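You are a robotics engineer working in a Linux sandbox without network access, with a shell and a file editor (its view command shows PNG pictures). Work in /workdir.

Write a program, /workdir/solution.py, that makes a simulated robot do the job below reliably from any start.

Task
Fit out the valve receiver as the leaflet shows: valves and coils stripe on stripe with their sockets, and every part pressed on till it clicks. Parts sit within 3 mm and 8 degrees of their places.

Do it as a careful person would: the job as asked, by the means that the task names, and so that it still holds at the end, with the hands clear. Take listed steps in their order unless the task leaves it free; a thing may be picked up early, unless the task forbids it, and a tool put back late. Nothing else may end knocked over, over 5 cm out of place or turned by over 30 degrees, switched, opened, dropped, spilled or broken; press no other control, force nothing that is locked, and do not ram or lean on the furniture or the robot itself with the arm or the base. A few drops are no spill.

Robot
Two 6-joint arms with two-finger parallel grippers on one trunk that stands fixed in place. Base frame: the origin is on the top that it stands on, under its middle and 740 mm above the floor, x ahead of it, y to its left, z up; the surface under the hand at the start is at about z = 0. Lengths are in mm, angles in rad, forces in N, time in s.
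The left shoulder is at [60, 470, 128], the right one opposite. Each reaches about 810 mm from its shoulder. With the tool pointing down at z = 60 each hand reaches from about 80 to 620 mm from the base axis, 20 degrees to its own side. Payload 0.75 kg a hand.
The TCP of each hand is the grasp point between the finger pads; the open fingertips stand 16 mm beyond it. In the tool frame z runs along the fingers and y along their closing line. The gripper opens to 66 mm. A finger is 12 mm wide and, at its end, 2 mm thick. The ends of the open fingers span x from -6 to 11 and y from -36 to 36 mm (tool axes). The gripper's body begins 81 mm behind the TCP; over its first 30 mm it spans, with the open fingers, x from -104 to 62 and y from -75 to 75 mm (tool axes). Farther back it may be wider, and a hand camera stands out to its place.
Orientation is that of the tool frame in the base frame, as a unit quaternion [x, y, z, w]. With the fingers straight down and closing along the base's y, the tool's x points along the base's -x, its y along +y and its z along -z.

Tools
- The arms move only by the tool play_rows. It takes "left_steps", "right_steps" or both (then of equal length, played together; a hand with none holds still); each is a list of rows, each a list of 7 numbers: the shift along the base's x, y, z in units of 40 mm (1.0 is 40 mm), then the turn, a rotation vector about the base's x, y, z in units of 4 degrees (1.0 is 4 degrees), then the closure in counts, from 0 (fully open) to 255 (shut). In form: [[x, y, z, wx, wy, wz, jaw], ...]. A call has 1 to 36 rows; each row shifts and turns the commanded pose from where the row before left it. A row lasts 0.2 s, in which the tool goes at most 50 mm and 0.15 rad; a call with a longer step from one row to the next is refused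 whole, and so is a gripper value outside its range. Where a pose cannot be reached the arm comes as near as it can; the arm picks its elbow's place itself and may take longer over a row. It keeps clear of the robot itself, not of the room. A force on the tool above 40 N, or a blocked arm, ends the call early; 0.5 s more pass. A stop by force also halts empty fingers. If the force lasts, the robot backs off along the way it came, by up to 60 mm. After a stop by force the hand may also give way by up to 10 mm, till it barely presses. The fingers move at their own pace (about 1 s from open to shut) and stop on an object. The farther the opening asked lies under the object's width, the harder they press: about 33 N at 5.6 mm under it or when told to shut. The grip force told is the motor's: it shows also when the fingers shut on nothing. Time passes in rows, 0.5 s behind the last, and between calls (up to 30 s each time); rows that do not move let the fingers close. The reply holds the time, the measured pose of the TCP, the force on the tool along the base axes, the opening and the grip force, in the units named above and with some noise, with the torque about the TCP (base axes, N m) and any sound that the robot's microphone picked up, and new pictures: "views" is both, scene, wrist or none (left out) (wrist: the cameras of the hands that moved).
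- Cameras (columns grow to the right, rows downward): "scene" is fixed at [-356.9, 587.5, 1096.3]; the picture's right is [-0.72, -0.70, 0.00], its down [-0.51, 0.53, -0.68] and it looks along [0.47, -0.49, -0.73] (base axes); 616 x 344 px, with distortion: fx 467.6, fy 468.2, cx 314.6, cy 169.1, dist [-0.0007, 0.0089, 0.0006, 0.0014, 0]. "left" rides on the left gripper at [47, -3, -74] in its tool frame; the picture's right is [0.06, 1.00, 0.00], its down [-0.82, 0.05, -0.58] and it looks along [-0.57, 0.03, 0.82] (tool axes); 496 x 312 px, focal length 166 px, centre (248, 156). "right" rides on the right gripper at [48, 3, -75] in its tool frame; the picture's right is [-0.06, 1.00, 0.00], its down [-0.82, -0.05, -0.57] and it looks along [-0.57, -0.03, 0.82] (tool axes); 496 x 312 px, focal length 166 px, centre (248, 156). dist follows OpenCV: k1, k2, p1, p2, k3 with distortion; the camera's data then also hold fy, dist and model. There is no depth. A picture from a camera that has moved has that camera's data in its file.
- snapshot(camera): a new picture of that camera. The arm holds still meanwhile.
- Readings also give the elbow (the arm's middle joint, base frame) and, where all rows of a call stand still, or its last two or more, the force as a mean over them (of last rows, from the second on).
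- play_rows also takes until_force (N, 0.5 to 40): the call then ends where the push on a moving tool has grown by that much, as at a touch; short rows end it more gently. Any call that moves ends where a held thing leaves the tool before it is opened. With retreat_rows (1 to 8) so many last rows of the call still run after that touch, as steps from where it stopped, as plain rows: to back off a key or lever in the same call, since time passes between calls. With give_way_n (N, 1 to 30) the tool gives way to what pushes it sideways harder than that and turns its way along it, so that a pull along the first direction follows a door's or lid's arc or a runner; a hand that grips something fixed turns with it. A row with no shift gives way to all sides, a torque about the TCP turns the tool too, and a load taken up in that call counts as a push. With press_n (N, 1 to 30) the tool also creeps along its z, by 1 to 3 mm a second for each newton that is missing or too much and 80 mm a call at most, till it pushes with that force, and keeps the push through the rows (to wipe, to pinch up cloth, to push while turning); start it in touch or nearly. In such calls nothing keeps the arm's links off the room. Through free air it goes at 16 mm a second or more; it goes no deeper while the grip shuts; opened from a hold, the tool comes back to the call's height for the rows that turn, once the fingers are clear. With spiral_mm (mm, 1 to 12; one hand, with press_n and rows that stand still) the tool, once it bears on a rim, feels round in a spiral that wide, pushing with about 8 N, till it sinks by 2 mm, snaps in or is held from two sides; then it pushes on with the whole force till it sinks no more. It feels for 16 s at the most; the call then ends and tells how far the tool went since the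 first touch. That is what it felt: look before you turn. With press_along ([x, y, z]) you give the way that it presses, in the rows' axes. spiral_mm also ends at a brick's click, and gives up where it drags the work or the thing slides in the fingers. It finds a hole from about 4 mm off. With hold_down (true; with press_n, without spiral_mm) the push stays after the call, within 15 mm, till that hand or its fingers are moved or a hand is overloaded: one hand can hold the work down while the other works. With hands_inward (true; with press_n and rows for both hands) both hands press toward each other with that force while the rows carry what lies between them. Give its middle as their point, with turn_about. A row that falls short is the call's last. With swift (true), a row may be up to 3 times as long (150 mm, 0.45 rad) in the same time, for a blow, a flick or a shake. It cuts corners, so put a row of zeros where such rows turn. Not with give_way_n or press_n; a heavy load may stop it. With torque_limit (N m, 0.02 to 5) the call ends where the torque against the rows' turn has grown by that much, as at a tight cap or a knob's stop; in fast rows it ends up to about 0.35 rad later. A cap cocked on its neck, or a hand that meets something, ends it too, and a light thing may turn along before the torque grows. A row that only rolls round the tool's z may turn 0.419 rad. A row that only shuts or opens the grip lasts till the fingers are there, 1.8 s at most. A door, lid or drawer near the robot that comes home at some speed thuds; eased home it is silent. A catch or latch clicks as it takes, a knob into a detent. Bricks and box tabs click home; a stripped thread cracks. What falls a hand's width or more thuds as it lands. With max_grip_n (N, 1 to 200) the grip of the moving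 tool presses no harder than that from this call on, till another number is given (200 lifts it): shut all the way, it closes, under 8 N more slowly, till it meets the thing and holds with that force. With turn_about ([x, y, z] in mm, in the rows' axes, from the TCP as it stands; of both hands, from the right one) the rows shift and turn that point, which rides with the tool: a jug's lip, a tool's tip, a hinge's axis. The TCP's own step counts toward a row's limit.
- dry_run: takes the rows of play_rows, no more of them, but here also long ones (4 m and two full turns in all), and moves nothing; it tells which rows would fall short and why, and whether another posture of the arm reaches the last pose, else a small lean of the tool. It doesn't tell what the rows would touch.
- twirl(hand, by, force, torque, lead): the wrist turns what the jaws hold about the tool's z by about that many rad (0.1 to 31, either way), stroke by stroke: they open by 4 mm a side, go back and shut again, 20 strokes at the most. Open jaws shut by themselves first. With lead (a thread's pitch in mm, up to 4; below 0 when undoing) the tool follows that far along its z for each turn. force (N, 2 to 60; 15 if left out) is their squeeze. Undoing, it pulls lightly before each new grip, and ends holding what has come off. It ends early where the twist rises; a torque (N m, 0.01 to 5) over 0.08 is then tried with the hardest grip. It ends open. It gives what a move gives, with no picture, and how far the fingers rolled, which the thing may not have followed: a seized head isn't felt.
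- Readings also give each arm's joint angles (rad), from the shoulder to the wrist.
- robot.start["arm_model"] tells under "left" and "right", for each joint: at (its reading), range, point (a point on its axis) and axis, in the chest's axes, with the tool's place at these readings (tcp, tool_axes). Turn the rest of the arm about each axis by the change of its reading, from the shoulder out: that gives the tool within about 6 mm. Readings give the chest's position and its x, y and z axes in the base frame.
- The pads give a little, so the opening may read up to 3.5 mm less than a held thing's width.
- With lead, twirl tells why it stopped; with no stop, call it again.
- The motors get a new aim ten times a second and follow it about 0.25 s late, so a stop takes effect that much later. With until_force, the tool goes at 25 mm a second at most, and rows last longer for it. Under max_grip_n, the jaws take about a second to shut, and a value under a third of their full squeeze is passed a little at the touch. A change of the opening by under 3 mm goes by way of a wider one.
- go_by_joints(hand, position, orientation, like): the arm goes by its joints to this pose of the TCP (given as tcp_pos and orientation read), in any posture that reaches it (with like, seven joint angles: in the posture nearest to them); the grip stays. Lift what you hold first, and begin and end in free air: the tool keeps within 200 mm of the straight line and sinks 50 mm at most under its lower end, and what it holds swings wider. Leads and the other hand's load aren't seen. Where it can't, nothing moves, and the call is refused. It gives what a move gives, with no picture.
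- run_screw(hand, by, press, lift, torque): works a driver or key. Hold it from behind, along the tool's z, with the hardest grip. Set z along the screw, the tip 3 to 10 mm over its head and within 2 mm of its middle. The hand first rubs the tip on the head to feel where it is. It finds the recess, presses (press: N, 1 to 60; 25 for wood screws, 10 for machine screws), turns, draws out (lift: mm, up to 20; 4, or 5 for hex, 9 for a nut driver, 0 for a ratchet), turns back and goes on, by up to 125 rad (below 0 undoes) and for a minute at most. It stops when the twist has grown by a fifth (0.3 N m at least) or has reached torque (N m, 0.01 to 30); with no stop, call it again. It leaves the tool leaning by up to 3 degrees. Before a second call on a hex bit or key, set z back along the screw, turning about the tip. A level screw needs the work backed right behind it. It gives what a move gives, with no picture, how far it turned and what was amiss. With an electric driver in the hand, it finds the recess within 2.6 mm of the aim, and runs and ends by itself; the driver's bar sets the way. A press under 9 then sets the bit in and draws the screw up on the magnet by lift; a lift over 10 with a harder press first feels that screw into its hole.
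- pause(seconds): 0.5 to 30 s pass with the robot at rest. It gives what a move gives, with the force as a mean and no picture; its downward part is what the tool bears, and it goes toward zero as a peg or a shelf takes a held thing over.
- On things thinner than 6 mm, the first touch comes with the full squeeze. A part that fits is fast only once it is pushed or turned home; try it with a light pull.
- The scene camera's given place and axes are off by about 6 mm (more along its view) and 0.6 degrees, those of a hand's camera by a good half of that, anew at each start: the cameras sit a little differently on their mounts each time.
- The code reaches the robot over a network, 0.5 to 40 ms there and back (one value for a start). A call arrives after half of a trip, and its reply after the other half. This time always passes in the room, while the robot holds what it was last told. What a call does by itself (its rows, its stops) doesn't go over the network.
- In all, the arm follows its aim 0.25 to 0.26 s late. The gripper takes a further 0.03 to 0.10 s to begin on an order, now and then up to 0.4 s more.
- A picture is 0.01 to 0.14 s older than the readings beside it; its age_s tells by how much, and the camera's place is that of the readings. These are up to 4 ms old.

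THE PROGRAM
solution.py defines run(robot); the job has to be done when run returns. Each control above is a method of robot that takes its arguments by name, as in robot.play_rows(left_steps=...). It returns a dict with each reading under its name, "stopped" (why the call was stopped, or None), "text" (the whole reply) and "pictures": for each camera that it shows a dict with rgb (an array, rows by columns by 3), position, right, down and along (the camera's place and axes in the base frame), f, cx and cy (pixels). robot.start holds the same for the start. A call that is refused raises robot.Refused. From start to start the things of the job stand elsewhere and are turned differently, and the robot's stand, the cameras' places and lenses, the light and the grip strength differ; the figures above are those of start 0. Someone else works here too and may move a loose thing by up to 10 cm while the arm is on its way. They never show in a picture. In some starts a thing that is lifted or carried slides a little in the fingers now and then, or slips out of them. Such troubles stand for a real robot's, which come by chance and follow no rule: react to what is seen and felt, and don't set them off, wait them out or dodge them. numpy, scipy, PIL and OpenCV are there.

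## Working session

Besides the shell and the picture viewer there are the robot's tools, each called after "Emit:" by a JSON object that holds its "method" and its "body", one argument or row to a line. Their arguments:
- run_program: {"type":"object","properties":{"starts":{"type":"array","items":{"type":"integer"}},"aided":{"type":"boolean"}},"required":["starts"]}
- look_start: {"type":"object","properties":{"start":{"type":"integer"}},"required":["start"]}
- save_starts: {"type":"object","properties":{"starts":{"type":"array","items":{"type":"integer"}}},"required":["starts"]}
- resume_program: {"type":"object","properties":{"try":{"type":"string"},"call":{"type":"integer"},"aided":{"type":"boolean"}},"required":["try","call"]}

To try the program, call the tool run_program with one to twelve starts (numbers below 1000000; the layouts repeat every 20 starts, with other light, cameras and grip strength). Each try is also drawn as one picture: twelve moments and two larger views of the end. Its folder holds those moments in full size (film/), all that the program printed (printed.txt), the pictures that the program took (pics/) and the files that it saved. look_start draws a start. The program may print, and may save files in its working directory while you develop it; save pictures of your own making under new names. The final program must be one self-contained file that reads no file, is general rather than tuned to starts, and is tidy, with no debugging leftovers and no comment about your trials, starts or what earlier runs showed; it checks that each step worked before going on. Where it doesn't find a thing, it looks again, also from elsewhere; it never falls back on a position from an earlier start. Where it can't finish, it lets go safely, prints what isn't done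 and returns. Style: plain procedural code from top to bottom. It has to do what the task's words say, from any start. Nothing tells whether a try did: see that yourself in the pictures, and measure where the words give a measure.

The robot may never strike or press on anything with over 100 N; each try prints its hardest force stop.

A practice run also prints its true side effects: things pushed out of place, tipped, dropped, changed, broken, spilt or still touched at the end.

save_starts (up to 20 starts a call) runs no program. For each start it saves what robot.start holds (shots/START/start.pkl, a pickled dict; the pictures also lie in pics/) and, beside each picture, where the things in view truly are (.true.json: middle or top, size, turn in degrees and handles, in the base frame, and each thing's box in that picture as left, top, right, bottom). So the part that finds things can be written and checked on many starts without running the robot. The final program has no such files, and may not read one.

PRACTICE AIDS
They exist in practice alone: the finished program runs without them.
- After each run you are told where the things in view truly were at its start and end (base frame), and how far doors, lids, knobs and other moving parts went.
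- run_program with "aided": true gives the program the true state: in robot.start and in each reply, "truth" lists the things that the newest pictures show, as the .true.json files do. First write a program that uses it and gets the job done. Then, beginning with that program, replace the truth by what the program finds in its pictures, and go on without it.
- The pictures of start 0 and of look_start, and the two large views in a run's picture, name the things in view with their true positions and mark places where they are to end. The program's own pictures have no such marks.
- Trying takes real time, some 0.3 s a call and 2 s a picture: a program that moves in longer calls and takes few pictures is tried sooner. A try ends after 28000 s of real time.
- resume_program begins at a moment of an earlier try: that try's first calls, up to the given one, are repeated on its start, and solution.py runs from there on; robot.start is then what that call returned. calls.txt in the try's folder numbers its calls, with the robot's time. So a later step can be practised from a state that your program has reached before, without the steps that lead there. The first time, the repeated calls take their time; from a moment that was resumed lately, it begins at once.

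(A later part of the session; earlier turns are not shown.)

```bash
cd /workdir; cat src/50_travel.py src/55_survey.py src/57_finding.py src/58_room.py
```

```text
# ---------------------------------------------------------------- moving clear of things

CELL, MAP_CORNER, MAP_SIZE = 2.0, np.array([-160.0, -720.0]), (480, 720)
MARGINS = (3, 6, 10, 16, 24, 34)
TIP_NEED = np.where(finger_points(0)[:, 2] > 4, 0.8, 3.0)


def cells_of(points):
    return np.clip(((points[..., :2] - MAP_CORNER) / CELL + 0.5).astype(np.int32), 0, np.array(MAP_SIZE) - 1)


def with_solids(heights, solids):
    """The height map with these solids on it; all that lies under a solid counts as taken."""
    heights = heights.copy()
    for s in solids:
        points, patch = skin(s, 1000), np.zeros(MAP_SIZE, np.uint8)
        cv2.fillConvexPoly(patch, cv2.convexHull(np.ascontiguousarray(cells_of(points)[:, ::-1])), 1)
        np.maximum(heights, points[:, 2].max(), out=heights, where=patch > 0)
    return heights


def part_solids(without=()):
    """The hulls of the parts that no hand holds."""
    parts = [part for part in world.parts if not part.hand and not any(part is other for other in without)]
    return [s for part in parts for s in placed(part.pose, part.kind.hull)]


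def terrain(without=(), more=()):
    """The height map with the parts on it, as it is and widened by each of the margins."""
    layers = [with_solids(world.heights, part_solids(without) + list(more))]
    for growth in np.diff(np.round(np.r_[0, MARGINS] / CELL - 0.1)).astype(int):
        layers.append(cv2.dilate(layers[-1], cv2.getStructuringElement(cv2.MORPH_ELLIPSE, (2 * growth + 1,) * 2)))
    return np.dstack(layers)


def height_at(ground, points):
    cells = cells_of(points)
    return ground[cells[..., 0], cells[..., 1]]


def margins_kept(ground, points, need):
    """How many of the margins each set of points keeps, with need (mm) to spare above the ground; -1 if it touches."""
    return ((points[..., 2] - need)[..., None] >= height_at(ground, points)).all(-2).sum(-1) - 1


def forearm_points(hand, q):
    along = (rz(q[..., 0]) @ ry(q[..., 1] + q[..., 2]))[..., None, :, 2]
    return apply(tool_at(hand, q), [[0, 0, -HAND_LENGTH]]) - np.linspace(0, FOREARM, 7)[:, None] * along


def hand_room(ground, poses, width):
    """0 where the hand does not fit, 1 where it only just does, up to 5 where it has plenty of room."""
    return np.clip(np.minimum(margins_kept(ground, apply(poses, finger_points(width)), TIP_NEED) + 1,
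                              margins_kept(ground, apply(poses, BODY_POINTS), 7) - 1), 0, 5)


def other_hand(hand):
    return world.hands["left" if hand.side == "right" else "right"]


def free_to_travel(hand, ground, q):
    """Whether hand, forearm and load are well clear of the ground and of the other arm at each of these readings."""
    points = [BODY_POINTS, finger_points(FULL_OPENING)]
    points += [apply(hand.grip, hand.held.kind.points)] if hand.held else []
    points, forearm = apply(tool_at(hand, q), np.vstack(points)), forearm_points(hand, q)
    free = (margins_kept(ground, points, 22) >= 5) & (margins_kept(ground, forearm, 50) == 6)
    other = other_hand(hand)
    joints = read_joints(other)
    balls = np.vstack([forearm_points(other, joints), apply(tool_at(other, joints), [[0, 0, -40], [-30, 0, -115]])])
    own = np.concatenate([points[..., ::4, :], forearm], -2)
    return free & (np.linalg.norm(own[..., None, :] - balls, axis=-1).min((-1, -2)) > 115)


def ladder(hand, q):
    """Readings that lead up from q: straight up as far as the arm reaches, and then by its shoulder."""
    rungs = [q]
    for _ in range(12):
        above = joints_for(hand, raised(tool_at(hand, rungs[-1]), 22))
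        straight = leeway(above) > 0 and np.abs(above - rungs[-1]).max() < 0.3
        rungs.append(above if straight else rungs[-1] - [0, 0.05, 0, 0, 0, 0])
    return np.array(rungs)


def route(hand, ground, goal):
    """A path of joint readings to goal that goes up, across and down, no higher than needed; or None."""
    up, down = ladder(hand, read_joints(hand)), ladder(hand, goal)
    starts, ends = (np.nonzero(free_to_travel(hand, ground, rungs))[0] for rungs in (up, down))
    pairs = [(i, j) for i in starts[::2] for j in ends[::2]]
    for i, j in sorted(pairs, key=lambda pair: (sum(pair), max(pair))):
        across = joint_path(hand, up[i], down[j])
        if free_to_travel(hand, ground, np.linspace(up[i], down[j], 2 * len(across) + 1)).all():
            return list(up[1:i + 1]) + across + list(down[:j][::-1])
    return None


def short_cut(hand, ground, m):
    """A straight path to a pose near by, if the hand has about as much room on the way as at its ends; or None."""
    path = line_path(hand, tool(hand), m, 15.0) if np.linalg.norm(m[:3, 3] - tool(hand)[:3, 3]) < 140 else None
    if path is None or hand.held:
        return None
    room = hand_room(ground, tool_at(hand, np.array([read_joints(hand)] + path)), FULL_OPENING * (1 - hand.jaw / 255))
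    return path if room.min() >= np.clip(min(room[0], room[-1]), 3, 4) else None


def travel(hand, ground, m):
    """Takes the tool to m. Tells whether it got there."""
    goal = joints_for(hand, m)
    path = short_cut(hand, ground, m) or route(hand, ground, goal) if leeway(goal) > -1e-6 else None
    return path is not None and drive(hand, path)


def rise(hand, ground):
    """Lifts the hand until it is well clear of everything."""
    rungs = ladder(hand, read_joints(hand))
    free = free_to_travel(hand, ground, rungs)
    return drive(hand, list(rungs[1:max(free.argmax(), 2) + 1 if free.any() else 7]))


def slide(hand, m, step=25.0):
    """Takes the tool to m along a straight line. Tells whether it got there."""
    path = line_path(hand, tool(hand), m, step)
    return path is not None and drive(hand, path)


def park(hand, ground):
    side = np.sign(SHOULDERS[hand.side][1])
    rest = pose(leaning(-10 * side, 0), SHOULDERS[hand.side] + [230, -40 * side, 130])
    return np.linalg.norm(tool(hand)[:3, 3] - rest[:3, 3]) < 40 or travel(hand, ground, rest)


# ---------------------------------------------------------------- choosing where to look from

def view_worth(ground, cameras, mask, points, facing=UP):
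    """How well each camera sees each point on a surface with this facing, from 0 to 1, and from which direction."""
    local = apply(inverse(cameras), points)
    depth = np.maximum(local[..., 2], 1)
    column, row = np.moveaxis(local[..., :2] / depth[..., None] * FOCAL + CENTRE, -1, 0)
    free = 1 - mask[row.clip(0, HEIGHT - 1).astype(int), column.clip(0, WIDTH - 1).astype(int)]
    back = cameras[:, None, :3, 3] - points
    for height in (20, 45, 80):
        on_the_way = points + back * (height / np.maximum(back[..., 2:], 1))
        free = free * (on_the_way[..., 2] > height_at(ground[..., 0], on_the_way))
    sharp = np.minimum(230 / np.sqrt(depth * np.linalg.norm(back, axis=2)), 1.15) ** 2
    return np.float32(free * sharp * np.clip(((unit(back) * facing).sum(-1) - 0.35) / 0.35, 0, 1)), np.float32(unit(back))


def choose_views(ground, points, count, taken, facing):
    """Hands and tool poses that together show the points best, beyond what the views already taken show."""
    options = []
    middle, spread = points.mean(0), np.ptp(points, axis=0) / 2 + 140
    for hand in world.hands.values():
        random = np.random.default_rng(len(taken))
        places = np.c_[middle[:2] + spread[:2] * random.uniform(-1, 1, (3000, 2)), random.uniform(150, 250, 3000)]
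        poses = pose(leaning(random.uniform(-180, 180, 3000), random.uniform(-28, 22, 3000)), places)
        q = joints_for(hand, poses)
        usable = np.nonzero((leeway(q) > 0.08) & (np.abs(q[:, 3]) < 1) & (np.abs(q[:, 5]) < 2.4))[0][:900]
        usable = usable[free_to_travel(hand, ground, q[usable])][:450]
        mask = finger_mask(mount(hand), FULL_OPENING, 10)
        mask[:12] = mask[:, :12] = mask[:, -12:] = 1
        options += [(hand, m, worth, directions) for m, worth, directions
                    in zip(poses[usable], *view_worth(ground, poses[usable] @ mount(hand), mask, points, facing))]
    if not options:
        return []
    worth, directions = np.array([o[2] for o in options]), np.array([o[3] for o in options])
    fresh, covered, chosen = np.ones_like(worth), np.zeros(len(points)), []
    known = [[result[0] for result in view_worth(ground, view.camera[None], view.mask, points, facing)]
             for view in taken]
    while len(chosen) < count:
        if known:
            seen, seen_from = known.pop()
        else:
            chosen.append(((1 - np.exp(-worth * fresh)) @ np.exp(-covered)).argmax())
            seen, seen_from = worth[chosen[-1]] * fresh[chosen[-1]], directions[chosen[-1]]
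        covered += seen
        fresh *= 1 - np.minimum(seen, 0.9) * np.exp(((directions * seen_from).sum(2) - 1) / 0.07)
    return [options[i][:2] for i in chosen]


def look_over(ground, points, count, taken, facing=UP):
    """Takes this many more pictures of the points."""
    stations, views = choose_views(ground, points, count, taken, facing), []
    for hand in world.hands.values():
        left = [m for owner, m in stations if owner is hand]
        if left:
            park(other_hand(hand), ground)
        while left:
            joints = joints_for(hand, np.array(left))
            m = left.pop(np.abs((joints - read_joints(hand)) * [3, 3, 2, 1, 1, 1]).max(1).argmin())
            hand.jaw = 0.0
            if travel(hand, ground, m):
                views.append(look(hand))
        park(hand, ground)
    return views


def table_points(ground, low, high, step):
    """Points where the middle of a part may be, between these corners."""
    places = np.stack(np.meshgrid(*[np.arange(a, b, step) for a, b in zip(low, high)]), -1).reshape(-1, 2)
    heights = height_at(ground[..., 0], places)
    return np.c_[places, heights + 15][heights < SOCKET_TOP + 1]


# ---------------------------------------------------------------- finding the parts

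LEVELS = np.array([4.0, 10, 16, 22, 29, 39, 52, 66, 80, 93, 108])


def fused(views, images, points):
    """For each point the weighted mean of what the views' images hold where they show it, and the sum of weights."""
    total, weights = 0, 0
    for view, image in zip(views, images):
        pixels, worth = sight(view, points)
        total, weights = total + sample(image, pixels) * worth[..., None], weights + worth
    return total / (weights[..., None] + 0.4), weights


def floor_between(low, high):
    """A grid of points on the table, the board and the deck, with the board's edge smoothed to a ramp."""
    places = np.dstack(np.meshgrid(*[np.arange(a, b, PITCH) for a, b in zip(low, high)], indexing="ij"))
    heights = height_at(with_solids(np.zeros(MAP_SIZE, np.float32), world.receiver[:2]), places)
    ramped = cv2.GaussianBlur(np.minimum(heights, BOARD_TOP), (0, 0), 2.5)
    return np.dstack([places, np.where(heights > BOARD_TOP, heights, ramped)])


def clutter_depth(views, floor):
    """How deep each point of the floor lies within a wide stretch that is unseen or covered by something unknown."""
    strange, weights = fused(views, [view.strange[..., None] for view in views], floor + 8 * UP)
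    covered = (strange[..., 0] * (weights + 0.4) >= 2.2 * weights) | (weights < 0.05)
    disc = cv2.getStructuringElement(cv2.MORPH_ELLIPSE, (17, 17))
    return cv2.distanceTransform(cv2.morphologyEx(np.uint8(covered), cv2.MORPH_OPEN, disc), cv2.DIST_L2, 3) * PITCH


def colour_volume(views, floor):
    """For each shade of the palette, each level and each point of the floor, how much the views speak for it."""
    def images():
        for view in views:
            yield np.dstack([cv2.dilate(likeness(view.balanced, view.strange, shade), np.ones((1 + 2 * (vivid > 0.2),) * 2))
                             for shade, vivid in enumerate(VIVID)])

    volume = fused(views, images(), floor + LEVELS[:, None, None, None] * UP)[0]
    return np.pad(np.moveaxis(volume, -1, 0), [(0, 0), (0, 0), (20, 20), (20, 20)])


def attitudes(kind):
    """The ways in which a part may rest: its turn, and the height of its middle."""
    spins = rz(np.radians(HEADINGS))
    upright = [(spin, kind.length / 2) for spin in spins[:12 if kind.turn_step == 90 else 1]]
    return upright + [(spin @ rx(np.pi / 2), kind.lying) for spin in spins]


def merit_maps(kind, volume):
    """For each attitude and each point of the floor, how much the colours speak for a part of this kind."""
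    maps = np.zeros((len(attitudes(kind)), *np.subtract(volume.shape[2:], 40)), np.float32)
    for merit, (rotation, height) in zip(maps, attitudes(kind)):
        merit -= 0.4 * (kind.length < 50 and height > 12)
        for point, weight, shade in zip(*probes(kind, rotation)):
            i, j = np.rint(point[:2] / PITCH).astype(int) + 20
            layer = volume[shade, np.abs(LEVELS - height - point[2]).argmin(), i:i + len(merit), j:j + merit.shape[1]]
            merit += weight * (layer if weight > 0 else np.maximum(layer, 0))
    return maps


def best_views(views, point, count):
    worth = [sight(view, point + [[0, 0, 22], [15, 0, 22], [-15, 0, 22], [0, 15, 22], [0, -15, 22]])[1].mean()
             for view in views]
    return [views[i] for i in np.argsort(worth)[::-1][:count] if worth[i] > 0.3 * max(worth)]


def next_guess(kind, merits, floor, views):
    """Takes the best pose out of the merit maps, and fits a part from there on."""
    ways = attitudes(kind)
    way, i, j = np.unravel_index(merits.argmax(), merits.shape)
    rotation, height = ways[way]
    part = new_part(kind, pose(rotation, floor[i, j] + UP * height) @ shift(0, 0, -kind.length / 2))
    near = np.linalg.norm(floor - floor[i, j], axis=2) < 0.25 * kind.length + 6
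    for merit, (other, _) in zip(merits, ways):
        merit[near] -= 9 if other[:, 2] @ rotation[:, 2] > 0.4 else 0.12
    part.views = best_views(views, middle_of(part), 5)
    if part.views:
        part.pose, part.promise = judge(part, part.pose, part.views, (6, 4, 3, 2, 1.5))
    return part


def overlapping(part, others):
    axis = apply(part.pose, np.linspace(0.25, 0.85, 4)[:, None] * part.kind.length * UP)
    return distance([s for other in others for s in placed(other.pose, other.kind.hull)], axis).min() < 3


def pick_out(wanted, views, floor):
    """The likeliest part for each of the wanted kinds, the large ones first; they keep off the parts already known."""
    volume, crowded, found = colour_volume(views, floor), clutter_depth(views, floor) > 8, []
    for narrowest, widest in ((31, 99), (25, 31), (0, 25)):
        missing = [name for name in wanted if narrowest < KINDS[name].widest + 9 * (KINDS[name].length > 50) <= widest]
        known, guesses = [part for part in world.parts + found if not part.hand], []
        taken = with_solids(cv2.dilate(world.heights, np.ones((7, 7))),
                            [s for part in known for s in placed(raised(part.pose, 30), part.kind.hull)])
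        for name in dict.fromkeys(missing):
            merits = merit_maps(KINDS[name], volume)
            merits[:, crowded | (height_at(taken, floor) > floor[..., 2] + 22)] = -9
            guesses += [next_guess(KINDS[name], merits, floor, views) for _ in range(10 + 6 * missing.count(name))]
        world.guesses += guesses
        for part in sorted(guesses, key=lambda guess: -guess.promise):
            if part.kind.name in missing and part.views and not overlapping(part, known):
                missing.remove(part.kind.name)
                known.append(part)
                found.append(part)
                tell_ends(part, views)
    return found
# ---------------------------------------------------------------- getting to know the place

ROBOT_BODY = [cone(0, 0, 0, 900, 45, 45, (40, 42, 55))] + [
    cone(x, y, 0, top, radius, radius, (35, 35, 36)) for x, y, _ in SHOULDERS.values()
    for top, radius in ((25, 105), (130, 70))]
UNKNOWN_HEIGHT = 120.0


def scene_pixels(picture, points):
    x, y, z = ((points - picture["position"]) @ picture[axis] for axis in ("right", "down", "along"))
    return np.stack([x / z * picture["f"] + picture["cx"], y / z * picture["fy"] + picture["cy"]], -1)


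def scene_agreement(picture, image, solids, m, shifts):
    """For each shift of the solids from m, how well their colours correlate with the scene camera's picture."""
    solids, origin = placed(m, solids), picture["position"]
    corners = unit(np.vstack([skin(s, 1000) for s in solids]) - origin)
    axes = np.array([picture["right"], picture["down"], picture["along"]])
    slopes = (corners @ axes[:2].T) / (corners @ axes[2:].T)
    grid = np.meshgrid(*np.linspace(slopes.min(0) - 0.02, slopes.max(0) + 0.02, 48).T, [1])
    rays = unit(np.dstack(grid).reshape(-1, 3) @ axes)
    depth, index, colours, _ = cast(solids, origin, rays)
    widened = cv2.dilate(np.where(index < 0, 0, depth).reshape(48, 48), np.ones((5, 5))).ravel()
    points = (origin + rays * np.where(index < 0, widened, depth)[:, None])[widened > 0]
    expected = log_colour(np.where(index[:, None] < 0, TABLE[0].top, colours))[widened > 0]
    seen = sample(image, scene_pixels(picture, points + shifts[:, None]))
    expected, seen = (3 * logs - 2.5 * logs.mean(-1, keepdims=True) for logs in (expected, seen))
    expected, seen = (unit((logs - logs.mean(-2, keepdims=True)).reshape(logs.shape[:-2] + (-1,)))
                      for logs in (expected, seen))
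    return seen @ expected


def find_in_scene(picture, solids, middle, spread):
    """The pose on the table, about middle, at which the solids agree best with the scene picture, and how well."""
    matrix = np.array([[picture["f"], 0, picture["cx"]], [0, picture["fy"], picture["cy"]], [0, 0, 1]])
    image = log_colour(cv2.undistort(picture["rgb"], matrix, np.array(picture["dist"], float)))
    best = (-1, shift(*middle, 0))
    for reach, step, turns in ((spread, 20, range(-64, 65, 8)), (24, 6, range(-8, 9, 2)), (8, 2, np.arange(-2, 2.1, 0.5))):
        offsets = np.arange(-reach, reach + 1, step)
        shifts, start, best = np.dstack(np.meshgrid(offsets, offsets, [0])).reshape(-1, 3), best[1], (-1, None)
        for m in start @ pose(rz(np.radians(turns))):
            scores = scene_agreement(picture, cv2.GaussianBlur(image, (0, 0), 0.5 + step / 10), solids, m, shifts)
            best = max(best, (scores.max(), shift(*shifts[scores.argmax()]) @ m), key=lambda pair: pair[0])
    return best
```

```bash
cd /workdir; cat src/60_planning.py src/70_handling.py
```

```text
# ---------------------------------------------------------------- planning grasps and regrasps

HEADINGS = np.arange(0, 360, 15)
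SPINS = pose(rz(np.radians(HEADINGS)))
SLANTS = (-100, -80, -62, -45, -25, 0, 12, 22, 32, 42, 52, 62, 72, 82, 94, 108, 122, 138)
SKEWS = (0, -14, 14, -27, 27)
NEVER = 1000.0
ROOM_COST = np.array([NEVER, 20, 7, 3, 1, 0])
WIDE, NARROW = 18.0, 7.0
PAD = np.array([4.0, 0, 16])


def grasp_set(kind):
    """The tool's poses in the part's frame, by heading and by slant and height, and what each of the latter costs."""
    poses, choices = [], []
    skin_points = np.vstack([skin(s, 3) for s in kind.hull])
    for height, width in kind.holds:
        for slant in SLANTS:
            sine, cosine = np.abs([np.sin(np.radians(slant)), np.cos(np.radians(slant))])
            beyond = np.clip((kind.bite - 6 * cosine) / sine, -1, 3 + 6 * sine ** 2) if sine > 0.5 else 3
            m = pose(leaning(90, slant), UP * height) @ shift(*UP * beyond - PAD)
            x, y, z = apply(inverse(m), skin_points).T
            low, high, gap = (np.interp(-z, -FINGER[:, 0], FINGER[:, i]) for i in (1, 2, 3))
            pinched = (z < 16) & (x > low) & (x < high) & (np.abs(y) > width / 2 + gap + 1.1)
            if not pinched.any() and distance(HAND_BODY, np.c_[x, y, z]).min() > 9:
                poses.append(pose(rz(-np.pi / 2)) @ m)
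                choices.append((slant, height, width))
    slant, height, width = np.array(choices).T
    cost = 2.5 * (slant < 0) + 1.0 * (np.abs(slant) > 100) + np.zeros((len(HEADINGS), 1))
    cost[HEADINGS % kind.turn_step != 0] = NEVER
    return Record(poses=SPINS[:, None] @ np.array(poses), slant=slant, height=height, width=width, cost=cost)


def access_cost(hands, ground, kind, poses, width, lift=30):
    """What it costs each of the hands to come down on these tool poses from lift above, round a part this wide."""
    costs = np.full((len(hands),) + poses.shape[:-2], NEVER)
    level = (np.abs(poses[..., 2, 1]) < (0.55 if kind.turn_step < 90 else 0.3)) & (poses[..., 2, 2] < -0.1)
    some, width = poses[level], np.broadcast_to(width, level.shape)[level]
    found = np.zeros((len(hands), len(some))) + 16 * some[:, 2, 1] ** 2
    for cost, hand in zip(found, hands):
        q, above = joints_for(hand, some), joints_for(hand, raised(some, lift))
        spare = np.minimum(leeway(q), leeway(above))
        smooth = np.abs(above - q).max(-1) < 0.3 + lift / 150
        clear = margins_kept(ground, forearm_points(hand, q), 50) == len(MARGINS)
        cost += np.where((spare > 0.02) & smooth & clear, 14 * np.maximum(0.25 - spare, 0), NEVER)
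        cost += 0.6 * np.abs(q[:, 3]) + 0.2 * np.abs(q[:, 5]) + 1.5 * np.maximum(1.2 - q[:, 2], 0)
    usable = (found < NEVER).any(0)
    some, width = some[usable], width[usable]
    room = ROOM_COST[hand_room(ground, some, width + WIDE)]
    tight = room > 3
    room[tight] = np.minimum(room[tight], 3 + ROOM_COST[hand_room(ground, raised(some[tight], 0.45 * kind.bite),
                                                                  width[tight] + NARROW)])
    found[:, usable] += room
    costs[:, level] = np.minimum(found, NEVER)
    return costs


def passing_width(kind, m, width):
    """The width that the fingers must clear on their way down to a grip this wide on a part at m."""
    return np.where(np.abs(m[..., 2, 2]) < 0.5, width, kind.widest)


def seat_poses(part, seat):
    """The poses of the part's frame in which it sits rightly in this seat."""
    return seat @ pose(rz(-part.stripe)) @ SPINS[::part.kind.symmetry // 15]


def fitting_cost(hands, ground, kind, poses, seat):
    """What it costs to fit a part that is held with the tool at these poses: low, slanted, in sight of the stripe."""
    slant = np.degrees(np.arctan2(-poses[..., 2, 0], -poses[..., 2, 2]))
    height = apply(poses, PAD)[..., 2] - seat[2, 3]
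    cost = 0.08 * np.abs(slant - kind.best_slant) + 0.12 * np.abs(height - kind.best_height) + NEVER * (slant < -8)
    if kind.stripe:
        aside = np.degrees(np.arccos(np.clip(poses[..., :3, 1] @ -seat[:3, 0], -1, 1)))
        cost = cost + (aside / 32) ** 2 + NEVER * (aside > 56)
    return np.minimum(cost + access_cost(hands, ground, kind, poses, kind.widest - 6, kind.entry + 32), NEVER)


def free_spots(ground, radius, count):
    """Flat places of this radius beside the chassis, well spread and as roomy as can be."""
    heights = np.ascontiguousarray(ground[..., 0])
    disc = cv2.getStructuringElement(cv2.MORPH_ELLIPSE, (2 * int(radius / CELL) + 1,) * 2)
    flat = (cv2.dilate(heights, disc) - cv2.erode(heights, disc) < 1) & (heights < BOARD_TOP + 1)
    room = cv2.distanceTransform(np.uint8(heights < BOARD_TOP + 4), cv2.DIST_L2, 3) * CELL
    places = np.stack(np.meshgrid(np.arange(130, 520, 10.0), np.arange(-380, 260, 10.0)), -1).reshape(-1, 2)
    merit = np.where(height_at(flat, places), np.minimum(height_at(room, places), 75), 0) - 0.05 * abs(places[:, 0] - 260)
    spots = []
    while len(spots) < count and merit.max() > radius:
        best = places[merit.argmax()]
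        spots.append(np.r_[best, height_at(heights, best)])
        merit[np.linalg.norm(places - best, axis=1) < 75] = 0
    return spots


def resting_poses(ground, kind):
    """Poses in which a part of this kind can be put down, and for each a cost by its spin about its own axis."""
    poses, costs = [], []
    if kind.stands:
        poses += [shift(*spot) for spot in free_spots(ground, 24, 12)]
        costs += [np.full(len(HEADINGS), 9.0)] * len(poses)
    for spot in free_spots(ground, kind.length / 2 + 14, 4) if kind.length > kind.widest else ():
        for heading in np.radians(HEADINGS[::3]):
            poses.append(pose(rz(heading) @ rx(np.pi / 2), spot + UP * kind.lying) @ shift(0, 0, -kind.length / 2))
            costs.append(np.where(HEADINGS % (180 if kind.turn_step == 90 else 15), NEVER, 12.0))
    return np.array(poses).reshape(-1, 4, 4), np.array(costs).reshape(-1, len(HEADINGS))


def make_plan(part, seat, ground):
    """What it costs to get the part into the seat from each grasp: at once, and by putting it down on the way."""
    kind, hands, spins = part.kind, list(world.hands.values()), np.arange(len(HEADINGS))
    grasps = grasp_set(kind)
    fitting = fitting_cost(hands, ground, kind, seat_poses(part, seat)[0] @ grasps.poses, seat)
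    fitting = np.min([np.roll(fitting, -k, 1) for k in spins[::kind.symmetry // 15]], 0)
    rests, rest_costs = resting_poses(ground, kind)
    access = [access_cost(hands, ground, kind, m @ grasps.poses, passing_width(kind, m, grasps.width)) for m in rests]
    access = np.float32(access).reshape((-1,) + fitting.shape)[:, :, (spins[:, None] + spins) % len(spins)]
    by_resting = NEVER
    for _ in range(3):
        held = np.float32(np.minimum(fitting, by_resting) + grasps.cost)
        resting = np.minimum((access + held[:, None]).min((1, 3, 4)), 80)
        if kind.stripe:
            resting = 0.5 * resting + 0.25 * (np.roll(resting, 1, 1) + np.roll(resting, -1, 1))
        resting = resting + rest_costs
        by_resting = (access + np.float32(resting)[:, None, :, None, None]).min((0, 2), initial=NEVER)
    return Record(grasps=grasps, fitting=fitting, by_resting=by_resting, rests=rests, resting=resting, seat=seat)


def choose_grasp(part, plan, ground, may_fit):
    """The best way to begin: its cost, its hand, the tool's pose in the part's frame, and the part's width there.
    The fingers may come askew to a lying part, which turns as they shut."""
    hands, grasps, kind = list(world.hands.values()), plan.grasps, part.kind
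    onward = grasps.cost + np.minimum(plan.by_resting, plan.fitting + NEVER * (not may_fit))
    for side, grasp in part.failures:
        onward[list(world.hands).index(side)] += 6 * np.exp(-np.abs(grasps.poses - grasp)[..., :3, :3].sum((-1, -2)))
    best, middles = None, pose(position=np.outer(grasps.height, UP))
    for skew in SKEWS if abs(part.pose[2, 2]) < 0.5 else SKEWS[:1]:
        poses = middles @ pose(turn(part.pose[2, :3] * np.radians(skew))) @ inverse(middles) @ grasps.poses
        width = passing_width(kind, part.pose, grasps.width) / np.cos(np.radians(skew)) + 0.15 * abs(skew)
        costs = access_cost(hands, ground, kind, part.pose @ poses, width) + onward + 0.25 * abs(skew)
        hand, heading, choice = np.unravel_index(costs.argmin(), costs.shape)
        if best is None or costs.min() < best.cost:
            best = Record(cost=costs.min(), hand=hands[hand], approach=poses[heading, choice], passing=width[choice],
                          grasp=grasps.poses[heading, choice], width=grasps.width[choice])
    return best


def choose_target(hand, plan, ground, may_fit):
    """The best way on with the part in the hand: its cost, the pose to bring it to, and whether that is its seat."""
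    part, grasp = hand.held, inverse(hand.grip)
    seats, rests = seat_poses(part, plan.seat), (plan.rests[:, None] @ SPINS).reshape(-1, 4, 4)
    fitting = fitting_cost([hand], ground, part.kind, seats @ grasp, plan.seat)[0] + NEVER * (not may_fit)
    resting = access_cost([hand], ground, part.kind, rests @ grasp, part.kind.widest)[0] + plan.resting.ravel()
    targets = np.concatenate([seats, rests])
    costs = np.r_[fitting, resting] + np.linalg.norm(targets[:, :3, 3] - tool(hand)[:3, 3], axis=1) / 400
    return Record(cost=costs.min(), pose=targets[costs.argmin()], fits=costs.argmin() < len(seats))


# ---------------------------------------------------------------- picking up, putting down and pressing home

def note(*words):
    pass


def come_down(hand, goal, tolerance, sway=5.0, tries=4):
    """Brings the tool over goal within the tolerance, a little above it. Tells whether that worked."""
    for attempt in range(tries):
        swoop(hand, raised(goal, 4 if attempt else 9), sway=sway)
        miss = difference(goal, tool(hand))
        note("swoop", miss[3:], np.degrees(miss[:3]))
        if world.reading["stopped"]:
            return False
        if np.hypot(*miss[3:5]) < tolerance and -miss[5] < 14 and np.linalg.norm(miss[:3]) < 0.03:
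            return True
    return np.hypot(*miss[3:5]) < 2 * tolerance


def sink(hand, goal, slack=1.0):
    """Goes on down to the height of goal, or until something bears the hand. Returns how far above goal it is."""
    above = tool(hand)[2, 3] - goal[2, 3]
    for _ in range(3):
        if above < slack:
            break
        nudge(hand, [np.r_[0, 0, 0, -UP * above / 3]] * 3 + [np.zeros(6)])
        before, above = above, tool(hand)[2, 3] - goal[2, 3]
        note("sink", difference(goal, tool(hand))[3:])
        if before > 4 and before - above < 0.2 * before:
            break
    return above


def roomiest(ground, kind, m, width):
    """The opening, and the tool's pose at or just above m, that leave the fingers the most room."""
    options = [(min(width + more, FULL_OPENING), raised(m, lift * kind.bite), penalty + 3 * lift)
               for more, penalty in ((32, 0), (WIDE, 0.4), (12, 1.2), (NARROW, 2.5)) for lift in (0, 0.15, 0.3, 0.45)]
    return min(options, key=lambda option: ROOM_COST[hand_room(ground, option[1], option[0])] + option[2])[:2]


def look_before(hand, ground, m):
    """Takes the open hand to where its camera overlooks the grasp m. Tells whether it got there."""
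    poses = [raised(m @ shift(10, 0, -back), lift) for lift in (0, 25, 50) for back in (60, 85)]
    poses = np.concatenate([poses, tool_at(hand, ladder(hand, joints_for(hand, m))[3:])])
    good = (leeway(joints_for(hand, poses)) > 0.01) & (hand_room(ground, poses, FULL_OPENING) >= 4)
    hand.jaw = 0.0
    return good.any() and travel(hand, ground, poses[good.argmax()])


def holding(hand):
    return opening(hand) > min(width for _, width in hand.held.kind.holds) * 0.4


def let_go(hand, width):
    """Opens the fingers and lifts the hand clear."""
    part = hand.held
    set_opening(hand, width)
    hand.held, part.hand, part.views = None, None, []
    rise(hand, terrain())


def pick_up(part, choice):
    """Grips the part and lifts it. Tells whether it hangs in the fingers."""
    hand, ground = choice.hand, terrain([part])
    width, goal = roomiest(ground, part.kind, part.pose @ choice.approach, choice.passing)
    hand.jaw = jaw_count(width)
    if not travel(hand, terrain(), raised(goal, 28)):
        return False
    if not see_part(part, look(hand)):
        part.lost = True
        return False
    width, goal = roomiest(ground, part.kind, part.pose @ choice.approach, choice.passing)
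    play_room = (width - choice.passing) / 2
    note("pick", "open", width, "share", part.share, "pose", part.pose[:3, 3], part.pose[:3, 2])
    sway = np.clip(play_room - 5, 0, 5) if abs(part.pose[2, 2]) > 0.5 else 5
    if not come_down(hand, goal, 1.8, sway) or sink(hand, goal) > 1 + 0.4 * part.kind.bite:
        rise(hand, terrain())
        return False
    gripped = inverse(tool(hand)) @ part.pose
    set_opening(hand, 0)
    hand.held, part.hand = part, hand
    hand.grip = inverse(choice.grasp) @ choice.approach @ gripped
    hand.grip = shift(0, -apply(hand.grip, apply(choice.grasp, PAD) * UP)[1], 0) @ hand.grip
    note("shut", opening(hand), "expected", choice.width)
    if not choice.width - 6 < opening(hand) < choice.width + 4:
        let_go(hand, width)
        return False
    rise(hand, ground)
    if not holding(hand):
        lose(hand)
        return False
    see_grip(hand, look(hand))
    note("grip", part.share, opening(hand), hand.grip[:3, 3], hand.grip[:3, 2], "stripe", part.evidence.max())
    return True


def lose(hand):
    """Takes note that the part has slipped out of the fingers."""
    part = hand.held
    part.pose, part.lost = tool(hand) @ hand.grip, True
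    part.pose[2, 3] = 0
    let_go(hand, FULL_OPENING)


def carry(hand, ground, m):
    """Brings the held part to the pose m and looks at it. Returns the view, or None if that failed."""
    arrived = travel(hand, ground, m @ inverse(hand.grip))
    if not holding(hand):
        lose(hand)
    if not arrived or not hand.held:
        return None
    view = look(hand)
    see_grip(hand, view)
    note("carried", view.quality, hand.held.share, hand.grip[:3, 3], hand.grip[:3, 2], "stripe", hand.held.evidence.max())
    return view


def put_down(hand, ground, m):
    """Sets the held part down in the pose m. Tells whether that worked."""
    part = hand.held
    if carry(hand, ground, raised(m, 28)) is None:
        return False
    goal = m @ inverse(hand.grip)
    if leeway(joints_for(hand, goal)) < 0 or not come_down(hand, goal, 5, tries=3):
        return False
    sink(hand, raised(goal, -1.5), 2.0)
    part.pose = tool(hand) @ hand.grip
    note("down", difference(part.pose, m)[3:], np.degrees(difference(part.pose, m)[:3]))
    part.pose = pose(m[:3, :3], np.r_[part.pose[:2, 3], m[2, 3]])
    let_go(hand, roomiest(ground, part.kind, goal, part.kind.widest)[0])
    return True


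def seat_aim(hand, view, seat):
    """The tool's pose that seats the held part, corrected by where this view puts the tool."""
    poses = seat_poses(hand.held, seat)
    nearest = poses[((tool(hand) @ hand.grip)[:3, :3] * poses[:, :3, :3]).sum((1, 2)).argmax()]
    return tool_at(hand, view.joints) @ inverse(frame_of(view, True)) @ nearest @ inverse(hand.grip)


def offset(hand, aim):
    """How the held part lies against where the tool's pose aim would put it."""
    return difference(tool(hand) @ hand.grip, aim @ hand.grip)


def clicked():
    return any(word in sound for sound in world.sounds for word in ("snap", "click"))


def wiggle(hand, aim, strokes):
    """Presses the part down while rocking it, until it clicks or sinks no more. Returns how far the push has gone."""
    out, pushed, stalled = outward(hand), 0.0, 0
    for stroke in range(strokes):
        before = offset(hand, aim)
        rock = np.r_[0, 0, 0.07, 2.5 * out]
        down = np.r_[0, 0, 0, -1.2 * UP - 0.45 * out]
        nudge(hand, [down + rock, down, down - 2 * rock, down, down + rock],
              turn_about=list(tool(hand)[:3, :3] @ hand.grip[:3, 3]))
        after = offset(hand, aim)
        pushed += 6 - (before[5] - after[5])
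        note("wiggle", after[3:], np.degrees(after[:3]), world.reading[hand.side + "_ft_force"], pushed, world.sounds)
        if clicked() or world.reading["stopped"] or pushed > 17:
            break
    return pushed


def press_home(hand, ground, seat):
    """Fits the held part into its seat. Tells whether it clicked home."""
    part, kind = hand.held, hand.held.kind
    near = seat_poses(part, seat)
    near = near[fitting_cost([hand], ground, kind, near @ inverse(hand.grip), seat)[0].argmin()]
    view = carry(hand, ground, raised(near, kind.entry + 22))
    if view is None or kind.stripe and not stripe_seen(part):
        return False
    for attempt in range(3):
        swoop(hand, raised(seat_aim(hand, view, seat), kind.entry + 10))
        view = look(hand)
        see_grip(hand, view)
        aim = seat_aim(hand, view, seat)
        note("hover", view.quality, part.share, hand.grip[:3, 3], hand.grip[:3, 2], part.evidence.max())
        if not holding(hand):
            lose(hand)
            return False
        come_down(hand, raised(aim, kind.entry + 2), 1.0, tries=5)
        world.sounds = []
        while offset(hand, aim)[5] > 30:
            before = offset(hand, aim)[5]
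            slide(hand, raised(aim, max(before - 30, 18)), 8.0)
            note("slide", offset(hand, aim)[3:], world.reading[hand.side + "_ft_force"])
            if offset(hand, aim)[5] > before - 6:
                break
        sink(hand, raised(aim, min(kind.entry - 6, 8)), 4.0)
        pushed = wiggle(hand, aim, 6)
        nudge(hand, [np.r_[0, 0, 0, (UP + 0.37 * outward(hand)) * max(pushed, 0) / 2]] * 2)
        view = look(hand)
        see_grip(hand, view)
        found = frame_of(view, True) @ hand.grip
        note("pressed", world.sounds, part.share, found[:3, 3] - seat[:3, 3], found[:3, 2])
        if clicked() or found[2, 3] - seat[2, 3] < 2.5:
            part.pose, part.seated = found, True
            let_go(hand, roomiest(ground, kind, aim, kind.widest - 2)[0])
            return True
        slide(hand, raised(aim, kind.entry + 16), 8.0)
    return False
```

```bash
cd /workdir; cat src/90_run.py; cat dev/dbg.py dev/aided.py dev/build.py; cat dev/exp_surv.py
```

```text
# ---------------------------------------------------------------- the job

STUCK = 70.0


def seat_of(step):
    _, place, height = STEPS[step]
    return pose(rz(-np.pi / 2), (*place, height))


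def steps_for(part):
    return [step for step, (name, _, _) in enumerate(STEPS) if name == part.kind.name]


def loose_parts():
    return [part for part in world.parts if not part.seated and not part.lost]


def carry_on(hand, plan, ground, may_fit):
    """Brings the held part to its seat or, failing that, to a resting place."""
    for attempt in range(4):
        part = hand.held
        if part is None:
            return
        may_fit = may_fit and (stripe_seen(part) or not part.kind.stripe)
        target = choose_target(hand, plan, ground, may_fit)
        note("target", target.cost, target.fits, target.pose[:3, 3], target.pose[:3, 2])
        if target.cost >= NEVER:
            break
        if target.fits:
            may_fit = press_home(hand, terrain(), plan.seat)
        elif not put_down(hand, terrain(), target.pose):
            plan.resting[np.linalg.norm(plan.rests[:, :3, 3] - target.pose[:3, 3], axis=1) < 1] += 20
    if hand.held:
        raise RuntimeError("no place for the " + hand.held.kind.name)


def move_part(part, plan, ground, may_fit):
    """Picks the part up once, and fits it or puts it down where it is better placed."""
    choice = choose_grasp(part, plan, terrain([part]), may_fit)
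    hand, before, stripe = choice.hand, part.pose, part.stripe
    note("choice", part.kind.name, choice.cost, hand.side, part.pose @ choice.approach, apply(choice.grasp, PAD)[2])
    park(other_hand(hand), terrain())
    if look_before(hand, terrain(), part.pose @ choice.approach):
        part.lost = not see_part(part, look(hand))
        change = difference(part.pose, before)
        note("seen", part.share, change[3:], np.degrees(change[:3]), "stripe", part.evidence.max(), np.degrees(part.stripe))
        if part.lost or np.linalg.norm(change[3:]) > 8 or may_fit and abs(wrap(part.stripe - stripe)) > 0.25:
            return
        if pick_up(part, choice):
            part.failures = []
            carry_on(hand, plan, ground, may_fit)
            return
    part.failures.append((hand.side, choice.grasp))


def clear_ahead(step):
    """Moves those parts out that will be hard to get at once the parts before them are fitted."""
    for _ in range(5):
        find_lost()
        urgent = []
        for part in loose_parts():
            last = steps_for(part)[-1]
            fitted = [s for k in range(step, last) for s in placed(seat_of(k), KINDS[STEPS[k][0]].hull)]
            later = terrain([other for other in loose_parts() if steps_for(other)[-1] <= last], fitted)
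            grasps = grasp_set(part.kind)
            if not fitted or access_cost(list(world.hands.values()), later, part.kind, part.pose @ grasps.poses,
                                         passing_width(part.kind, part.pose, grasps.width)).min() < 4:
                continue
            ground = terrain([part], fitted)
            plan = make_plan(part, seat_of(last), ground)
            cost = choose_grasp(part, plan, terrain([part]), False).cost
            if cost < min(choose_grasp(part, plan, later, True).cost - 3, STUCK):
                urgent.append((cost, part, plan, ground))
        if not urgent:
            return
        note("early")
        move_part(*min(urgent, key=lambda option: option[0])[1:], False)


def make_room(part, plan, cost):
    """Moves a neighbour away if that makes the part much easier to take. Tells whether there was one."""
    place = part.pose[:3, 3]
    near = [other for other in loose_parts() if other is not part and np.linalg.norm(other.pose[:3, 3] - place) < 190]
    near.sort(key=lambda other: np.linalg.norm(other.pose[:3, 3] - place))
    for group in [[other] for other in near] + [near]:
        if choose_grasp(part, plan, terrain([part] + group), True).cost < min(cost - 14, STUCK):
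            for other in group:
                ground = terrain([other], [cone(place[0], place[1], 0, 100, 90, 90)])
                other_plan = make_plan(other, seat_of(steps_for(other)[-1]), ground)
                if choose_grasp(other, other_plan, terrain([other]), False).cost < STUCK:
                    note("make room")
                    move_part(other, other_plan, ground, False)
                    return True
    return False


def fit_step(step):
    """Fits one part of the leaflet. Tells whether that worked."""
    for _ in range(14):
        find_lost()
        options = []
        for part in loose_parts():
            if step in steps_for(part):
                ground = terrain([part])
                plan = make_plan(part, seat_of(step), ground)
                options.append((choose_grasp(part, plan, ground, True).cost, part, plan, ground))
        if not options:
            return False
        cost, part, plan, ground = min(options, key=lambda option: option[0])
        if cost > 30 and make_room(part, plan, cost):
            continue
        if cost >= NEVER:
            return False
        move_part(part, plan, ground, True)
        if part.seated:
            return True
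    return False


def run(given_robot):
    global robot
    robot = given_robot
    take_reply(robot.start)
    get_to_know_the_place()
    for step in range(len(STEPS)):
        clear_ahead(step)
        note("STEP", step, STEPS[step][0])
        if not fit_step(step):
            print("Not done:", STEPS[step][0])
    for hand in world.hands.values():
        park(hand, terrain())
import pickle,time,os,sys,traceback
np.set_printoptions(precision=1,suppress=True,linewidth=200)
cv2.setNumThreads(1)
OUT=open('notes.txt','w');TRUTH=[]
def desc(M): return '(%d,%d,%d h%d l%d r%d)'%(*M[:3,3],np.degrees(np.arctan2(-M[0,1],M[1,1])),np.degrees(np.arctan2(-M[2,0],-M[2,2])),np.degrees(np.arcsin(M[2,1])))
def fmt(w):
    if isinstance(w,np.ndarray): return desc(w) if w.shape==(4,4) else '['+' '.join(('%.2f' if abs(np.linalg.norm(w)-1)<1e-6 else '%.1f')%x for x in w)+']'
    if isinstance(w,(float,np.floating)): return '%.2f'%w
    if isinstance(w,list): return '['+' '.join(fmt(x) for x in w if x!='')+']'
    return str(w)
def note(*w): print('%d %.0f'%(robot.n,world.reading['time']),*map(fmt,w),file=OUT,flush=True)
class Log:
    def __init__(s,r): s.r=r;s.start=r.start;s.Refused=r.Refused;s.n=0
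    def __getattr__(s,n):
        def f(**k):
            r=getattr(s.r,n)(**k);s.n+=1
            if r.get('stopped') or r.get('heard'): note('!!',n,r.get('stopped'),r.get('heard'))
            return r
        return f
_look=look;NV=[0]
def look(hand):
    v=_look(hand);v.truth=world.reading.get('truth') or [];v.n=robot.n;k=hand.held
    d=dict(n=robot.n,rgb=cv2.imencode('.png',v.rgb)[1],camera=v.camera,q=v.quality,side=hand.side,mount=v.mount,width=v.width,joints=v.joints,errors=hand.errors,truth=v.truth,tool=tool(hand),by=sys._getframe(1).f_code.co_name,
           held=k and (k.kind.name,hand.grip,k.stripe),parts=[(p.kind.name,p.pose,p.stripe,p.seated,bool(p.hand)) for p in world.parts])
    with open('views%d.pkl'%(NV[0]//100),'ab') as f: pickle.dump(d,f)
    NV[0]+=1
    if k:
        c=apply(tool(hand)@hand.grip,UP*k.kind.length/2);T=[t for t in v.truth if t['name']==k.kind.name]
        if T: t=min(T,key=lambda t:np.linalg.norm(c-t['centre']));note('   true held',np.array(t['centre'])-c,t['yaw'],t['tilt'])
    return v
_run=run
def run(r):
    t0=time.time()
    try: _run(Log(r))
    except Exception: traceback.print_exc(file=OUT);print(traceback.format_exc()[-400:])
    note('END');print('real %.0f cpu %.0f calls %d views %d seated %d'%(time.time()-t0,time.process_time(),robot.n,NV[0],sum(p.seated for p in world.parts)))
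exec(open('/workdir/dev/dbg.py').read())
ROOM=[cone(278,398,0,60,100,100),cone(278,398,0,110,75,75),cone(315,-515,0,40,95,95),cone(315,-515,0,100,65,65),cone(0,0,0,900,55,55),box(440,720,250,520,0,32),cone(60,470,0,130,100,100),cone(60,-470,0,130,100,100)]
def leaf(T):
    c=[t['centre'] for t in T if 'leaflet' in t['name']];x,y=c[0][:2] if c else (659,-64)
    return [box(x-96.5,x+96,y-210,y+210,0,4)]+[box(x-86+k*.51,x+96,y-210,y+210,0,k+8) for k in range(0,262,8)]
def tpart(t,views):
    k=KINDS[t['name']];best=None
    for dy in ((0,90,180,270) if t['tilt']>45 else (0,)):
        a=rz(np.radians(t['yaw']+dy))@rx(np.radians(t['tilt']));p=new_part(k,pose(a,np.array(t['centre'])-a[:,2]*k.length/2))
        V=sorted(views,key=lambda v:-view_worth(GROUND[0],v.camera[None],v.mask,np.array([t['centre']],float)+[0,0,10])[0][0,0])[:4]
        p.pose,sh=fit_part(p,p.pose,V,RECEIVER+TABLE,(300,300,60,.5,.5,.5),(4,3,2,1.5));p.views=V[:3];sc=sh.mean()+.04*(dy==0)
        if best is None or sc>best[0]: best=(sc,p,dy,sh)
    _,p,dy,sh=best
    if k.stripe:
        for v in views: look_for_stripe(p,p.pose,v,RECEIVER+TABLE)
    note('found',t['name'],t['centre'],t['yaw'],t['tilt'],'dy',dy,sh,apply(p.pose,UP*k.length/2)-t['centre'],'stripe',p.evidence.max(),np.degrees(p.stripe))
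    return p
GROUND=[None]
def gather_truth(views):
    T=[]
    for v in views:
        for t in v.truth: T=[u for u in T if u['name']!=t['name'] or np.linalg.norm(np.subtract(u['centre'],t['centre']))>15]+[t]
    return T
def get_to_know_the_place():
    for side in SHOULDERS:
        h=world.hands[side]=new_hand(side);rgb=robot.start['pictures'][side]['rgb'];calibrate_mount(h,rgb);locate_camera(h,rgb,[])
    world.heights=with_solids(np.zeros(MAP_SIZE,np.float32),RECEIVER+ROOM+leaf([]))
    g=GROUND[0]=terrain();g[...,1:]=np.maximum(g[...,1:],112)
    views=look_over(g,table_points(g,(80,-470),(640,320),32.),14,[])
    note('survey',[v.quality for v in views])
    for v in views:
        v.camera=tool_at(v.hand,v.joints)@mount(v.hand)
    T=gather_truth(views);world.heights=with_solids(np.zeros(MAP_SIZE,np.float32),RECEIVER+ROOM+leaf(T))
    world.parts=[tpart(t,views) for t in T if t['name'] in KINDS]
def find_lost():
    for p in [p for p in world.parts if p.lost]:
        note('LOST',p.kind.name,p.pose[:3,3]);g=terrain([p]);c=p.pose[:2,3];g[...,1:]=np.maximum(g[...,1:],112)
        views=look_over(g,table_points(g,c-130,c+130,20.),4,[])
        T=[t for t in gather_truth(views) if t['name']==p.kind.name and all(np.linalg.norm(apply(o.pose,UP*o.kind.length/2)-t['centre'])>12 for o in world.parts if o is not p and o.kind is p.kind)]
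        world.parts=[o for o in world.parts if o is not p]+[tpart(t,views) for t in T[:1]]
import glob,sys
s=''.join(open(f).read() for f in sorted(glob.glob('/workdir/src/*.py')))
open('/workdir/dev/sol.py','w').write(s)
if len(sys.argv)>1: s='import os\nos.environ["OPENBLAS_NUM_THREADS"]="1"\n'+s+'\n\n'+open(sys.argv[1]).read()
open('/workdir/solution.py','w').write(s.rstrip()+'\n')
exec(open('/workdir/dev/aided.py').read())
def _run(r):
    global robot
    robot=r;take_reply(r.start);pickle.dump({k:v for k,v in r.start.items()},open('start.pkl','wb'))
    for side in SHOULDERS:
        h=world.hands[side]=new_hand(side);rgb=robot.start['pictures'][side]['rgb'];a=calibrate_mount(h,rgb);v=locate_camera(h,rgb,[]);note('start',a,v.quality)
    world.heights=with_solids(np.zeros(MAP_SIZE,np.float32),RECEIVER+ROOM+leaf(r.start['truth']))
    g=terrain();g[...,1:]=np.maximum(g[...,1:],112)
    views=look_over(g,table_points(g,(80,-470),(640,320),32.),16,[]);note('survey',[v.quality for v in views])
    for t in gather_truth(views):
        if t['name']=='screening can' and t['tilt']>45:
            ax=rz(np.radians(t['yaw']))@[0,-1,0];N=np.array([ax,-ax]);views+=look_over(g,t['centre']+48*N,3,[],N)
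    pickle.dump({s:(h.errors,h.mount,h.covariance) for s,h in world.hands.items()},open('hands.pkl','wb'))
    pickle.dump([tool_at(v.hand,v.joints)@mount(v.hand) for v in views],open('cams.pkl','wb'))
```

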